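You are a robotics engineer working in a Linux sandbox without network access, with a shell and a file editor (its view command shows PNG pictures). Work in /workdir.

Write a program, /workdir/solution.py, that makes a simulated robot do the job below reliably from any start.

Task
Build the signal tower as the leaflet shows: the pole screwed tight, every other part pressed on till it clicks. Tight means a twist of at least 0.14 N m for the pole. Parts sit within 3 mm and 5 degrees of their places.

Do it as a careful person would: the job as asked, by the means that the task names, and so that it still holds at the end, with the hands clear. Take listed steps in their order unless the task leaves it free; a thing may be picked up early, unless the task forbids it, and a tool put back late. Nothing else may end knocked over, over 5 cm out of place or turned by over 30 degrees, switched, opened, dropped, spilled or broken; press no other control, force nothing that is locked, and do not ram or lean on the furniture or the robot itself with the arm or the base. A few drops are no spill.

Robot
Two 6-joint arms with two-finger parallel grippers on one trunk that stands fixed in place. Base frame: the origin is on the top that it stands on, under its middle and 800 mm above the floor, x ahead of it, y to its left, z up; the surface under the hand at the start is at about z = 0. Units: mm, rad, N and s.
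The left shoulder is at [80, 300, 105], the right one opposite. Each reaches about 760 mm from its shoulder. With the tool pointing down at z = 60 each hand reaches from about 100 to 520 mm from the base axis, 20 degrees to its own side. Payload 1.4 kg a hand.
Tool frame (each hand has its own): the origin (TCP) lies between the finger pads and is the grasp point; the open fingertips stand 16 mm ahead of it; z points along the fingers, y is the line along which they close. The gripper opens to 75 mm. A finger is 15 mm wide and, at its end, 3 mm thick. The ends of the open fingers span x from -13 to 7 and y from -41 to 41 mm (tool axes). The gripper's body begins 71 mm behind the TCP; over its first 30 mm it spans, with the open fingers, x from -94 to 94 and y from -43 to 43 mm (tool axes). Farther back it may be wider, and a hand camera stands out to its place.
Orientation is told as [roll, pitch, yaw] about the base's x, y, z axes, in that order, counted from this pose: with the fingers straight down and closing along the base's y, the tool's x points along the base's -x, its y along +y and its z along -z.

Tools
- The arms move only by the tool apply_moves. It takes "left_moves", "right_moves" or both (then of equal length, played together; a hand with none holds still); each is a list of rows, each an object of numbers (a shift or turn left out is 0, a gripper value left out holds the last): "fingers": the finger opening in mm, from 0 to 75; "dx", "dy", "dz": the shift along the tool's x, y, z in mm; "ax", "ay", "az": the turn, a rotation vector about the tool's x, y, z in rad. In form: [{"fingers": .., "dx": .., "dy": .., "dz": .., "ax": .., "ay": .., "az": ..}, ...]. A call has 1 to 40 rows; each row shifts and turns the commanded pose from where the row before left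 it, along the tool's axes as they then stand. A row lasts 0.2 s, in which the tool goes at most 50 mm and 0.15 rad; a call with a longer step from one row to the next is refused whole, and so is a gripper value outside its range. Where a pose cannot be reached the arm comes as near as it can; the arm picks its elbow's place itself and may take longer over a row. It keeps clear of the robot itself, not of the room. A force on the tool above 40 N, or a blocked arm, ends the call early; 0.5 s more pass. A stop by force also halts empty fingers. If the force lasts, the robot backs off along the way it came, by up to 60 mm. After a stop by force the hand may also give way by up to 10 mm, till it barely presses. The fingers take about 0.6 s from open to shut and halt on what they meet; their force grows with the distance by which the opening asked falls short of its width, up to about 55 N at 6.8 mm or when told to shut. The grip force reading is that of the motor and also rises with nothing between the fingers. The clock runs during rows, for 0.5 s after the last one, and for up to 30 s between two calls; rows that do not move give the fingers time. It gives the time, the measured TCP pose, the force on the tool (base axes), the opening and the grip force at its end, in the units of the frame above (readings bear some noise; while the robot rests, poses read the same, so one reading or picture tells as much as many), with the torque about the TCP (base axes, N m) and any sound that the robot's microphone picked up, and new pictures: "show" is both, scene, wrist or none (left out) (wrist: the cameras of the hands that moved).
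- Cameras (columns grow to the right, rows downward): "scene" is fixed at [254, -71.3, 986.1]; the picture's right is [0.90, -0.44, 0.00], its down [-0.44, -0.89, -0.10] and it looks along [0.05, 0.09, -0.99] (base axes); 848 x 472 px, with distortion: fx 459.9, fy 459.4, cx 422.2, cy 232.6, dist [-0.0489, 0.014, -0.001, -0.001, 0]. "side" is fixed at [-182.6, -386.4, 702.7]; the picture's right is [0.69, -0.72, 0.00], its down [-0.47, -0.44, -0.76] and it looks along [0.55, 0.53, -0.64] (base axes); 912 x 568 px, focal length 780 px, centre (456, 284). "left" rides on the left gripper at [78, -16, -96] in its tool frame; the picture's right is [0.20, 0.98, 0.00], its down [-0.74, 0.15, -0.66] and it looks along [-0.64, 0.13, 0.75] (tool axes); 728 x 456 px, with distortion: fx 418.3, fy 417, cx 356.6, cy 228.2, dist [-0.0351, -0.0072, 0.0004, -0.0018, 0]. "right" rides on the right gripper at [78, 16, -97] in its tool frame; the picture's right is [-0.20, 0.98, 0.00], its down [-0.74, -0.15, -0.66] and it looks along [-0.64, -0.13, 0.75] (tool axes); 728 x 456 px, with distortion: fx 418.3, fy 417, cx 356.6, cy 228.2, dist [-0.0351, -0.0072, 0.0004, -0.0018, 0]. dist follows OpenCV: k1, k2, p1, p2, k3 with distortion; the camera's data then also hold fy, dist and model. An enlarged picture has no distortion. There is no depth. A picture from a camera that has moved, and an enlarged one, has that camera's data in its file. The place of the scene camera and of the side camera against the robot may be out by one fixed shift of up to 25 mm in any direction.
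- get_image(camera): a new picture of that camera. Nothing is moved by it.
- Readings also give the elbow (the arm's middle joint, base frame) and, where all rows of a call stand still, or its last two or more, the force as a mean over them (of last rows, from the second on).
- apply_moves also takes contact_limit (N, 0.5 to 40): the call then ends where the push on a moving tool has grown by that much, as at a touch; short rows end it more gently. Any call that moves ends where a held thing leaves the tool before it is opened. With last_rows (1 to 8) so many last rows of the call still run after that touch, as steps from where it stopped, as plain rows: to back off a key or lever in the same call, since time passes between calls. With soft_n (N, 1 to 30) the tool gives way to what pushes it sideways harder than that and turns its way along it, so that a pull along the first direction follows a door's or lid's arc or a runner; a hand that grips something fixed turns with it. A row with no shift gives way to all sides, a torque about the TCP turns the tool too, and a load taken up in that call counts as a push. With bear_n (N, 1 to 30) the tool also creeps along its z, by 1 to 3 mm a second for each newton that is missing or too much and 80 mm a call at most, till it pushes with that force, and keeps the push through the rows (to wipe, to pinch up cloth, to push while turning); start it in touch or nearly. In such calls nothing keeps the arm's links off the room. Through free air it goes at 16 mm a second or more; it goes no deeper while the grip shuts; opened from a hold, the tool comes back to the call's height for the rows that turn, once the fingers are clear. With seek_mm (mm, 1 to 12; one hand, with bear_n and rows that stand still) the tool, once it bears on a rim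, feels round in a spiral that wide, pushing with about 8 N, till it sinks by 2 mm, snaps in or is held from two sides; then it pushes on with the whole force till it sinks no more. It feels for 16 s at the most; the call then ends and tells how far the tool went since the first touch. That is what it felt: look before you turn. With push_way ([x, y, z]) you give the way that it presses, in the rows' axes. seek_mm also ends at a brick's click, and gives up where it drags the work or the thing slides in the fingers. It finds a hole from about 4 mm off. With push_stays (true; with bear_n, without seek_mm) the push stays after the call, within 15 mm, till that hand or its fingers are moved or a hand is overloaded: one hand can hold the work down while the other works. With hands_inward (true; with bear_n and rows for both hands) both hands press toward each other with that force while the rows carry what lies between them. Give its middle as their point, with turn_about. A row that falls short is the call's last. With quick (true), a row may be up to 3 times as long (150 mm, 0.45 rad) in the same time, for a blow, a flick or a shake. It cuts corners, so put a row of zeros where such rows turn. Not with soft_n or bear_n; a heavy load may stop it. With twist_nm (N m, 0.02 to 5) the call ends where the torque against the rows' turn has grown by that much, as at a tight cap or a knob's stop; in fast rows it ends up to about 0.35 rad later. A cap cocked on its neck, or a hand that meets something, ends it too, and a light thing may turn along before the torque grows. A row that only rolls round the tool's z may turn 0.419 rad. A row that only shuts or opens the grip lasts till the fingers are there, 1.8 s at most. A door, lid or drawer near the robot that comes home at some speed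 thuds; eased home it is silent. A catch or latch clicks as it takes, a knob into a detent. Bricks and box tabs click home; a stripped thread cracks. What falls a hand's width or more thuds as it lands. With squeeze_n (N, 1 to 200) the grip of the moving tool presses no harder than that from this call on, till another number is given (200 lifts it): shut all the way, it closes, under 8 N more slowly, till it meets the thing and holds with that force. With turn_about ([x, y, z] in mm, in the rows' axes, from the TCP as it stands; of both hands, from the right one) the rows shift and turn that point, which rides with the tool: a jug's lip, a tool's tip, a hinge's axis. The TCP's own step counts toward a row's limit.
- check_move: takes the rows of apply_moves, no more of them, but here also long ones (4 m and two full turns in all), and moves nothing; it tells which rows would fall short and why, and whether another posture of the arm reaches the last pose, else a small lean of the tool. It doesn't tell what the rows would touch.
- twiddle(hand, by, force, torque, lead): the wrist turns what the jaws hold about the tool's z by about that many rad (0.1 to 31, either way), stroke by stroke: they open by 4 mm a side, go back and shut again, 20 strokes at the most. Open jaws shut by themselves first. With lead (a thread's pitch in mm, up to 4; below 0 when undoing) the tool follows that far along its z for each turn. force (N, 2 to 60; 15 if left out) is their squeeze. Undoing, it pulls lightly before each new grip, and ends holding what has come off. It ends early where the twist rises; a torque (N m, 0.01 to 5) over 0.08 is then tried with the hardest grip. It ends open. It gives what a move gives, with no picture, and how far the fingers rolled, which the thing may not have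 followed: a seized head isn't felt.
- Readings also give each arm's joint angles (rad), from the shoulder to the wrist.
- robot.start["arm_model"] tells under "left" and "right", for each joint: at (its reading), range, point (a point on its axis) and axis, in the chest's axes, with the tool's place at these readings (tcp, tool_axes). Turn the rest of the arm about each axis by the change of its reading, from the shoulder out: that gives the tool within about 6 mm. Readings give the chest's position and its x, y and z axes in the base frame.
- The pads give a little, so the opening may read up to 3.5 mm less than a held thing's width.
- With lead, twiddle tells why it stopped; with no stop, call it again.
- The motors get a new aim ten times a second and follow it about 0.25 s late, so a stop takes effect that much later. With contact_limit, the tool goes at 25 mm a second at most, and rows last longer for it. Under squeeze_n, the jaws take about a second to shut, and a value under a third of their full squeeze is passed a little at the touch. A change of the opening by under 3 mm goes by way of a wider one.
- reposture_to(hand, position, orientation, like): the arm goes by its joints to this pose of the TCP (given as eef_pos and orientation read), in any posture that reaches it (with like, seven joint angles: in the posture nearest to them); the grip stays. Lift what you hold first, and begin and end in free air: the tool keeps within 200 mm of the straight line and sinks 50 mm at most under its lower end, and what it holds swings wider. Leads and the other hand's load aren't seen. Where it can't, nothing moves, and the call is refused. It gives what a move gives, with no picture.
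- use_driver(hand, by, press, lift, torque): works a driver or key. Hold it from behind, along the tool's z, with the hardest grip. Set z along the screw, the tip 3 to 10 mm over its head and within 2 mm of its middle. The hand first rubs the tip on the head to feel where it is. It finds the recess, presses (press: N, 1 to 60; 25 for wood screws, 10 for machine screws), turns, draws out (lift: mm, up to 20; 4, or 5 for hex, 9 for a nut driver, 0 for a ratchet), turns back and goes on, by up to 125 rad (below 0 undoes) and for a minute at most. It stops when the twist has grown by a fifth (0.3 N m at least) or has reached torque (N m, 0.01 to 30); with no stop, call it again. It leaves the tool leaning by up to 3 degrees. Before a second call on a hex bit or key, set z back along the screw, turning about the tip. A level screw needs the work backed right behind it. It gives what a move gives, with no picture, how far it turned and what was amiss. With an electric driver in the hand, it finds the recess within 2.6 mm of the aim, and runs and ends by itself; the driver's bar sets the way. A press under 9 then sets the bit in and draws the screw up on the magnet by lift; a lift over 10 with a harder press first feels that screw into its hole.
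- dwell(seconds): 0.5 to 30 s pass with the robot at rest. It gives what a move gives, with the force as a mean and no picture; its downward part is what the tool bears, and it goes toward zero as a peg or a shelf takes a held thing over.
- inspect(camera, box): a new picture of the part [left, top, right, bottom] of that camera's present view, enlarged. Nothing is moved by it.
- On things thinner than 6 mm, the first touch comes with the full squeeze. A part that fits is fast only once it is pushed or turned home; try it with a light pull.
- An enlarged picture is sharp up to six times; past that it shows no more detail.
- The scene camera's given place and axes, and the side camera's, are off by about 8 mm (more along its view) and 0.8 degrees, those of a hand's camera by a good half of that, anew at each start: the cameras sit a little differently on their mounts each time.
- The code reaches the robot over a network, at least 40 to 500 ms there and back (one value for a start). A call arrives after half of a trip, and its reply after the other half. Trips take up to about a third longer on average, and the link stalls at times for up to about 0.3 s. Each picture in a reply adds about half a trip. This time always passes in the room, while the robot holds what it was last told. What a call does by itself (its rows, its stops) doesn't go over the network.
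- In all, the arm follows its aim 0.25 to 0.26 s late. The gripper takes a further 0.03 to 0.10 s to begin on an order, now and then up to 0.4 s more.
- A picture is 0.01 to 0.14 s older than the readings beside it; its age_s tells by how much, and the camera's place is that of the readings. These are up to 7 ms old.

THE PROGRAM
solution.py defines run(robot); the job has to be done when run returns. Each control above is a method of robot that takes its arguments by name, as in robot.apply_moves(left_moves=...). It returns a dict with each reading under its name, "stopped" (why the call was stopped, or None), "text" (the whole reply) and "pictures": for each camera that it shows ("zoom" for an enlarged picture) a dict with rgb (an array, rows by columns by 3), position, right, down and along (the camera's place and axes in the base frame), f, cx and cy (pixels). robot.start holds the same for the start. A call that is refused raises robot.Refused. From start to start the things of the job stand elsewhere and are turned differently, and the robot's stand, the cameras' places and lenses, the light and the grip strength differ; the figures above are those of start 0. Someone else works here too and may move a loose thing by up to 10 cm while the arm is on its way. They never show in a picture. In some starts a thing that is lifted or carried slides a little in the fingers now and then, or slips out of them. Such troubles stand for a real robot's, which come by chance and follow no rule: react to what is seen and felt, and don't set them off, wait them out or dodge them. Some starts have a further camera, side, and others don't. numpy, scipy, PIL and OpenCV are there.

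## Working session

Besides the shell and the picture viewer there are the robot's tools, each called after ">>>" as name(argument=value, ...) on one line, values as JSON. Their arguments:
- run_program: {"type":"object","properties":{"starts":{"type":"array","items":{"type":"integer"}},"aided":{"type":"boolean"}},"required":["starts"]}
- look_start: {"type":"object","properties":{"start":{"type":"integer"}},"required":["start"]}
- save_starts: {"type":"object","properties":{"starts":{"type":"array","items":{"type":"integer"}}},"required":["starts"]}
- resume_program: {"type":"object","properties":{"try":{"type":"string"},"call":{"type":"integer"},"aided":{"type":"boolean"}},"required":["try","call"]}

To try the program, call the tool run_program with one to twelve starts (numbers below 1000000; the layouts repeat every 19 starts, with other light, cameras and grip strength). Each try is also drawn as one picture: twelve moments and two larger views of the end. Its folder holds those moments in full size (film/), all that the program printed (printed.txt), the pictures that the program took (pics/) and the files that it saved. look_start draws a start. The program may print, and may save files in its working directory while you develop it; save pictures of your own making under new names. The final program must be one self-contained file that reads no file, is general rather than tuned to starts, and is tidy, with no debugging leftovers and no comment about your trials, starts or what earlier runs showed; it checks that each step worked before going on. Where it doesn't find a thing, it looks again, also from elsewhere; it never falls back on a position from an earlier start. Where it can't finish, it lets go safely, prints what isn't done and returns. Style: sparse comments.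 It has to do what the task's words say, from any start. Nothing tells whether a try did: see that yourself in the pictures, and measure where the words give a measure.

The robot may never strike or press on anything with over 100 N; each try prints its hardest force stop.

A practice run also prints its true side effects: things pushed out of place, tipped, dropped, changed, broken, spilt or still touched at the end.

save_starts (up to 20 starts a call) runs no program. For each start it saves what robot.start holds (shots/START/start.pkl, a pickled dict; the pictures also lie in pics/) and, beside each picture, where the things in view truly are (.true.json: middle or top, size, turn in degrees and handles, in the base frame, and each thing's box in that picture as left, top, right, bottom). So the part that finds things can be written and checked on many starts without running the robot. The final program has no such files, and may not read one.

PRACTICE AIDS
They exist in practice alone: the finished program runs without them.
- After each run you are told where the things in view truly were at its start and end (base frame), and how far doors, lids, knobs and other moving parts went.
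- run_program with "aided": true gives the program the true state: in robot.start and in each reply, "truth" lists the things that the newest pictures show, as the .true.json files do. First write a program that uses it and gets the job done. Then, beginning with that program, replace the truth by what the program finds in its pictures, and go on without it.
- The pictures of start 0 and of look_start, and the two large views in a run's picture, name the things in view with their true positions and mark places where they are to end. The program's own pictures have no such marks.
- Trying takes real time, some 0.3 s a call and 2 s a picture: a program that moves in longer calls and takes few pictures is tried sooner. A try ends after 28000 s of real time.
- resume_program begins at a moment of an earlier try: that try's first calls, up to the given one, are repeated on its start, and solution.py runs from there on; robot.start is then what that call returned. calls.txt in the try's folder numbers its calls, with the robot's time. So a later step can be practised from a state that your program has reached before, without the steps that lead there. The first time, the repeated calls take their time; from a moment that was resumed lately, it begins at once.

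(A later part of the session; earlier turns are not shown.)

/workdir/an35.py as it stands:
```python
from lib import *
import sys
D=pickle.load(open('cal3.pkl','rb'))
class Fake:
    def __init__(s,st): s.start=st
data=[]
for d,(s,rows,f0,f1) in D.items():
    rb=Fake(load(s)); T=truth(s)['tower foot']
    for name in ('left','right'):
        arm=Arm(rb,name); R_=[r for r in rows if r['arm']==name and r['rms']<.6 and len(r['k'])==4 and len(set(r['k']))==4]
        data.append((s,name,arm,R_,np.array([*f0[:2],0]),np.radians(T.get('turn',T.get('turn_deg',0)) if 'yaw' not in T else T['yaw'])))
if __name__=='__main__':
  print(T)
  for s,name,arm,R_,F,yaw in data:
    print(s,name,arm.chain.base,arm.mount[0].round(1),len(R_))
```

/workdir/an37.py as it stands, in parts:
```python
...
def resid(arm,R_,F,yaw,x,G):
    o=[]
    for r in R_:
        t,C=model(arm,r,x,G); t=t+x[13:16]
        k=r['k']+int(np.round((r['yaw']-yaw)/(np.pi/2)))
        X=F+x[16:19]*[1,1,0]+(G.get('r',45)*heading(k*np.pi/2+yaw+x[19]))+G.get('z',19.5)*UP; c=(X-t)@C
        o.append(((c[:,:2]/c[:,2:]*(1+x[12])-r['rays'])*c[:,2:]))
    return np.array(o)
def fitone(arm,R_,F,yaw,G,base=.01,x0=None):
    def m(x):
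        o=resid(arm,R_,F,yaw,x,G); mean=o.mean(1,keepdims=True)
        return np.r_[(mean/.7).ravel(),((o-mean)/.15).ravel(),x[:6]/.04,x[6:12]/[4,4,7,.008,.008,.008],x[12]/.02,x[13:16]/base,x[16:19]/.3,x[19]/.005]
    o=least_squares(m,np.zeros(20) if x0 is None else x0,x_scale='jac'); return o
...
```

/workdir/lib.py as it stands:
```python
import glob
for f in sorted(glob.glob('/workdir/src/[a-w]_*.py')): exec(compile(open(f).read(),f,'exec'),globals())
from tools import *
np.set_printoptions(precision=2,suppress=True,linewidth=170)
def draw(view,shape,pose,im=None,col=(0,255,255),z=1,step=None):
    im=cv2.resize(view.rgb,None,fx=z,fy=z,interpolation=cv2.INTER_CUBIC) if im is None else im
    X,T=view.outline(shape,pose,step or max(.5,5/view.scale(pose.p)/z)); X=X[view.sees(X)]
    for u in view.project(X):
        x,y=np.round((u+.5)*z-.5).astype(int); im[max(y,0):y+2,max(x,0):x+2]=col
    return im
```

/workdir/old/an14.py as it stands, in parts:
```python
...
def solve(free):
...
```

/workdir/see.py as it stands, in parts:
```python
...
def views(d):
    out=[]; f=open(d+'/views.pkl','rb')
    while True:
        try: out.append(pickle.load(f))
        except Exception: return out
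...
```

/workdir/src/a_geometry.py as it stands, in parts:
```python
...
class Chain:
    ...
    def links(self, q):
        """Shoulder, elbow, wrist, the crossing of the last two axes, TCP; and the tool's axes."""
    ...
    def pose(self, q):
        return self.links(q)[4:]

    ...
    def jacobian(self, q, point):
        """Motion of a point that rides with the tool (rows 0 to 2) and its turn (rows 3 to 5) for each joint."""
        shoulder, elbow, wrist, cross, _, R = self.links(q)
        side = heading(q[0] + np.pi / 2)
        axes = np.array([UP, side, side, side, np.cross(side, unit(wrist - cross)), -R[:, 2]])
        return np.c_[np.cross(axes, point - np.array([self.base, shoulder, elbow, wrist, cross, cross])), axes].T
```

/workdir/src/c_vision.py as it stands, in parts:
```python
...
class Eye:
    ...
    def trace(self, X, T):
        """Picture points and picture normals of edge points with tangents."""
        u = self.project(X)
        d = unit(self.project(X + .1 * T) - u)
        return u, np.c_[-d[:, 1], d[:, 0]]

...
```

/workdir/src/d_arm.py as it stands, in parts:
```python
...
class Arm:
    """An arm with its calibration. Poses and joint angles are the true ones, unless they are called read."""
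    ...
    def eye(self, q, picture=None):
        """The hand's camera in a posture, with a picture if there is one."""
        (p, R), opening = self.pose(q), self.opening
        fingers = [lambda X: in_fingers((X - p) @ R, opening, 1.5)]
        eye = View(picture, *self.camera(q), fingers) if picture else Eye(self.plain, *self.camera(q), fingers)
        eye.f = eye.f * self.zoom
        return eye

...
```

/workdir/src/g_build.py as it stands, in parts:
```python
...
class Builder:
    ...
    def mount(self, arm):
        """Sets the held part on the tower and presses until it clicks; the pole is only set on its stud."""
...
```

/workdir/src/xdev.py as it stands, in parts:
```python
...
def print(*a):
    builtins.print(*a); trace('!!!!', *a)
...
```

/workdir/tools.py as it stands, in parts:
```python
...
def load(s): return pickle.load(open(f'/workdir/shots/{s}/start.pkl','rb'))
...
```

```bash
cd /workdir; export OMP_NUM_THREADS=1 OPENBLAS_NUM_THREADS=1; cat > an36.py <<'E'
from see import *
import re
class Fake:
    def __init__(s,st): s.start=st
for s in (1,2,4,7):
    d=f'runs/019_start{s}'; arm=Arm(Fake(load(s)),'left'); dm=arm.mount[0]-[78.3,-16.3,-95.8]
    V=views(d); P={int(m[1]):np.array(m[2].split(),float) for m in re.finditer(r'#(\d+) \d+s . \S+ \[(.*?)\]',open(d+'/trace.txt').read())}
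    print(s,arm.pose()[1]@dm,end=' | ')
    for tag,pic,t,R,x in V:
        if tag.startswith('check_hold') and x['call']-1 in P and x['arm']=='left': print((x['pose'][0]-P[x['call']-1]+x['pose'][1]@dm).round(1),end=' ')
    print()
E
python an36.py
```

```text
1 [ 0.73 -1.38 -0.1 ] | [ 0.4 -1.3  0.3] [ 0.6 -1.9 -0. ] [ 0.6 -1.4 -0.1] [ 0.6 -1.3  0.1] [ 0.8 -1.2 -0. ] [ 0.6 -1.2  0.1] [ 0.6 -1.4 -0. ] [ 0.8 -1.2  0.1] 
2 [0.8  1.18 0.14] | [ 0.7  0.7 -0. ] [0.7 1.1 0.1] [0.8 1.  0.3] [ 0.8  1.1 -0.3] [ 0.8  0.9 -0. ] [ 0.9  1.5 -0.3] [ 0.8  1.1 -0.6] [ 0.9  1.2 -0.1] 
4 [-1.57  0.03 -0.21] | [-2.1 -0.2 -0.2] [-2.2 -0.4 -0.1] [-1.7 -0.5  0.1] [-2.  -0.1 -0.3] [-2.   0.1 -0. ] [-2.1 -0.1  0.1] [-2.   0.2 -0.3] [-2.3 -0.  -0.6] [-2.1  0.1 -0.2] [-2.4  0.  -0.1] 
7 [-0.87  1.13 -0.04] | [-1.  1.  0.] [-0.9  0.8  0.2] [-1.1  1.5  0.1] [-0.8  0.9  0.2] [-1.3  1.3  0.1] [-1.2  1.5  0. ] [-0.7  1.1  0.5] [-0.7  1.9  0.4] 
```

```bash
cd /workdir; export OMP_NUM_THREADS=1 OPENBLAS_NUM_THREADS=1; cat > an39.py <<'E'
from an35 import *
from an37 import resid, fitone
# linearised model comparison: marginal likelihood with per-run and shared parameters
def torques(arm,q,m=(0.6,0.8,1.2)):
    sh,el,wr,cr,p,R=arm.chain.links(q); tau=np.zeros(6)
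    for mass,com,upto in ((1.0,cr+R@np.array([10,0,60.]),6),(.4,(wr+cr)/2,4),(1.0,(el+wr)/2,3),(1.4,(sh+el)/2,2)):
        tau[:upto]+=-9.81*mass*arm.chain.jacobian(q,com)[2,:upto]/1000
    return tau
blocks=[]
for s,name,arm,R_,F,yaw in data:
    x=fitone(arm,R_,F,yaw,{}).x
    def f(x,G={},RR=R_):
        o=resid(arm,RR,F,yaw,x,G); return o.reshape(len(RR),-1)
    r0=f(x); J=np.stack([(f(x+1e-5*np.eye(20)[i])-r0)/1e-5 for i in range(20)],-1)   # view,8,20
    q=np.array([r['read'] for r in R_]); lag=np.array([r['lag'] for r in R_]); tau=np.array([torques(arm,qq) for qq in q])
    Jq=J[...,:6]
    feats=dict(base=J[...,13:16],grav=Jq*tau[:,None],gain=Jq*q[:,None],sin=np.concatenate([Jq*np.sin(q)[:,None],Jq*np.cos(q)[:,None]],-1),
       sin2=np.concatenate([Jq*np.sin(2*q)[:,None],Jq*np.cos(2*q)[:,None]],-1),
       lag=Jq*np.tanh(lag/3)[:,None],gsign=Jq*np.tanh(tau/.1)[:,None],geom=np.stack([(f(x,{'r':45.01})-r0)/.01,(f(x,{'z':19.51})-r0)/.01],-1),
       noise=np.concatenate([Jq*(np.arange(len(q))==i)[:,None,None] for i in range(len(q))],-1))
    blocks.append(dict(y=-(r0-J@x).ravel(),J=J.reshape(-1,20),feats={k:v.reshape(r0.size,-1) for k,v in feats.items()},s=s,name=name,n=len(q)))
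pickle.dump(blocks,open('blocks.pkl','wb'))
E
python an39.py; cat > an40.py <<'E'
import pickle,numpy as np,sys
from scipy.optimize import minimize
np.set_printoptions(precision=4,suppress=True,linewidth=170)
B=pickle.load(open(sys.argv[1] if len(sys.argv)>1 else 'blocks.pkl','rb'))
def nll(th,own,shared,show=False):
    e=np.exp(th); sd=np.r_[e[0:6],e[6],e[6],e[7],[e[8]]*3,e[9],[.001]*3,.3,.3,.001,.005]; tot=0; A=0; b=0; k=11
    for bl in B:
        C=(bl['J']*sd**2)@bl['J'].T+e[10]**2*np.eye(len(bl['y'])); k=11
        for f,n in own:
            X=bl['feats'][f]; w=np.resize(e[k:k+n],X.shape[1]); k+=n; C=C+(X*w**2)@X.T
        L=np.linalg.cholesky(C); y=np.linalg.solve(L,bl['y']); tot+=.5*y@y+np.log(np.diag(L)).sum()
        X=np.linalg.solve(L,np.hstack([bl['feats'][f] for f in shared])); A=A+X.T@X; b=b+X.T@y
    A=A+1e-3*np.eye(len(A)); z=np.linalg.solve(A,b)
    if show: print('   shared',z,'\n     +-',np.sqrt(np.diag(np.linalg.inv(A)))); print('   sd',e)
    return tot-.5*b@z
def run(own,shared,show=False):
    th=np.log(np.r_[[.02]*6,3,6,.006,.01,.15,np.concatenate([[2. if f=='base' else .003]*n for f,n in own]+[[]])])
    o=minimize(nll,th,args=(own,shared),method='L-BFGS-B',options=dict(maxiter=25)); print(own,shared,round(o.fun,1),np.exp(o.x[10:]),flush=True)
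    if show: nll(o.x,own,shared,True)
if __name__=='__main__':
    run([('noise',1)],['geom'],True)
    for f in ('grav','gain','lag','gsign','base','sin'): run([('noise',1)],['geom',f],True)
    for f in ('grav','gain','lag','gsign','base','sin','sin2'): run([('noise',1),(f,1)],['geom'])
E
python an40.py
```

```text
[('noise', 1)] ['geom'] -39.1 [0.071  0.0045]
   shared [-1.4815  1.979 ] 
     +- [0.0855 0.5712]
   sd [0.0202 0.0109 0.0212 0.0385 0.0359 0.0332 3.2058 7.6909 0.0047 0.004  0.071  0.0045]
[('noise', 1)] ['geom', 'grav'] -89.0 [0.0733 0.0038]
   shared [-1.4717  1.2891  0.      0.0001  0.0034  0.0036 -0.0135  0.0076] 
     +- [ 0.0826  0.5869 31.6228  0.0002  0.0009  0.0013  0.0015  0.0091]
   sd [0.0203 0.0108 0.025  0.0385 0.0365 0.0331 3.1807 7.7171 0.0049 0.0044 0.0733 0.0038]
[('noise', 1)] ['geom', 'gain'] -91.7 [0.0734 0.0039]
   shared [-1.4571  2.2888  0.0038  0.0005 -0.0006 -0.0058  0.0074 -0.0003] 
     +- [0.0817 0.5666 0.0009 0.0014 0.0012 0.0016 0.0007 0.0004]
   sd [0.0199 0.0107 0.021  0.0399 0.0367 0.0332 3.2072 7.7504 0.0047 0.0039 0.0734 0.0039]
[('noise', 1)] ['geom', 'lag'] -78.1 [0.0726 0.004 ]
   shared [-1.4845  2.3773 -0.0022 -0.0006  0.0001 -0.0014  0.0034 -0.0009] 
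     +- [0.0832 0.5548 0.0006 0.0005 0.0005 0.0006 0.0005 0.0005]
   sd [0.0203 0.0106 0.021  0.0387 0.036  0.0334 3.2179 7.7767 0.0046 0.004  0.0726 0.004 ]
[('noise', 1)] ['geom', 'gsign'] -65.1 [0.0726 0.0042]
   shared [-1.4966  1.6967  0.     -0.0017  0.0021  0.0023 -0.0032  0.0004] 
     +- [ 0.0831  0.6135 31.6228  0.0024  0.0051  0.0006  0.0005  0.0011]
   sd [0.0203 0.0106 0.0211 0.0385 0.0361 0.0332 3.1881 7.7164 0.0047 0.0044 0.0726 0.0042]
[('noise', 1)] ['geom', 'base'] -40.4 [0.0714 0.0045]
   shared [-1.4338  0.921  -0.5798  0.2291 -0.9211] 
     +- [ 0.0911 22.3626  0.3778  0.301  22.3626]
   sd [0.02   0.0106 0.0212 0.0385 0.0359 0.0333 3.2265 7.7316 0.0047 0.0039 0.0714 0.0045]
[('noise', 1)] ['geom', 'sin'] -95.1 [0.0742 0.0038]
   shared [-1.4655  2.6842  0.005  -0.0001 -0.0032  0.0014  0.0082 -0.0005  0.0012 -0.0045  0.0022  0.0105  0.0042 -0.0008] 
     +- [0.0822 0.5974 0.0012 0.0015 0.0039 0.0047 0.0008 0.0006 0.0015 0.0023 0.0019 0.0041 0.0025 0.0009]
   sd [0.0202 0.0104 0.021  0.0381 0.0364 0.0331 3.2069 7.7565 0.0047 0.004  0.0742 0.0038]
[('noise', 1), ('grav', 1)] ['geom'] -39.1 [0.071  0.0045 0.    ]
[('noise', 1), ('gain', 1)] ['geom'] -48.2 [0.0708 0.004  0.0041]
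[('noise', 1), ('lag', 1)] ['geom'] -45.3 [0.0709 0.0042 0.0019]
[('noise', 1), ('gsign', 1)] ['geom'] -46.3 [0.0714 0.0043 0.0025]
[('noise', 1), ('base', 1)] ['geom'] -188.4 [0.0652 0.0041 4.0925]
[('noise', 1), ('sin', 1)] ['geom'] -56.2 [0.0708 0.0038 0.0049]
[('noise', 1), ('sin2', 1)] ['geom'] -60.9 [0.0708 0.0037 0.0034]
```

```bash
cd /workdir; ls; wc -l src/*.py
```

```text
__pycache__
an21.py
an22.py
an23.py
an24.py
an25.py
an26.py
an27.py
an28.py
an29.py
an30.py
an31.py
an32.py
an33.py
an34.py
an35.py
an36.py
an37.py
an38.py
an39.py
an40.py
blocks.pkl
cal.pkl
cal0.pkl
cal2.pkl
cal3.pkl
data.py
fits.pkl
hand.pkl
lib.py
mk.sh
old
pics
runs
see.py
shifts.pkl
shots
show.py
solution.py
src
start0
tools.py
tops.pkl
tr.sh
v
  114 src/a_geometry.py
  125 src/b_shapes.py
  319 src/c_vision.py
  154 src/d_arm.py
  177 src/e_world.py
  185 src/f_plan.py
  376 src/g_build.py
   92 src/xdev.py
 1542 total
```

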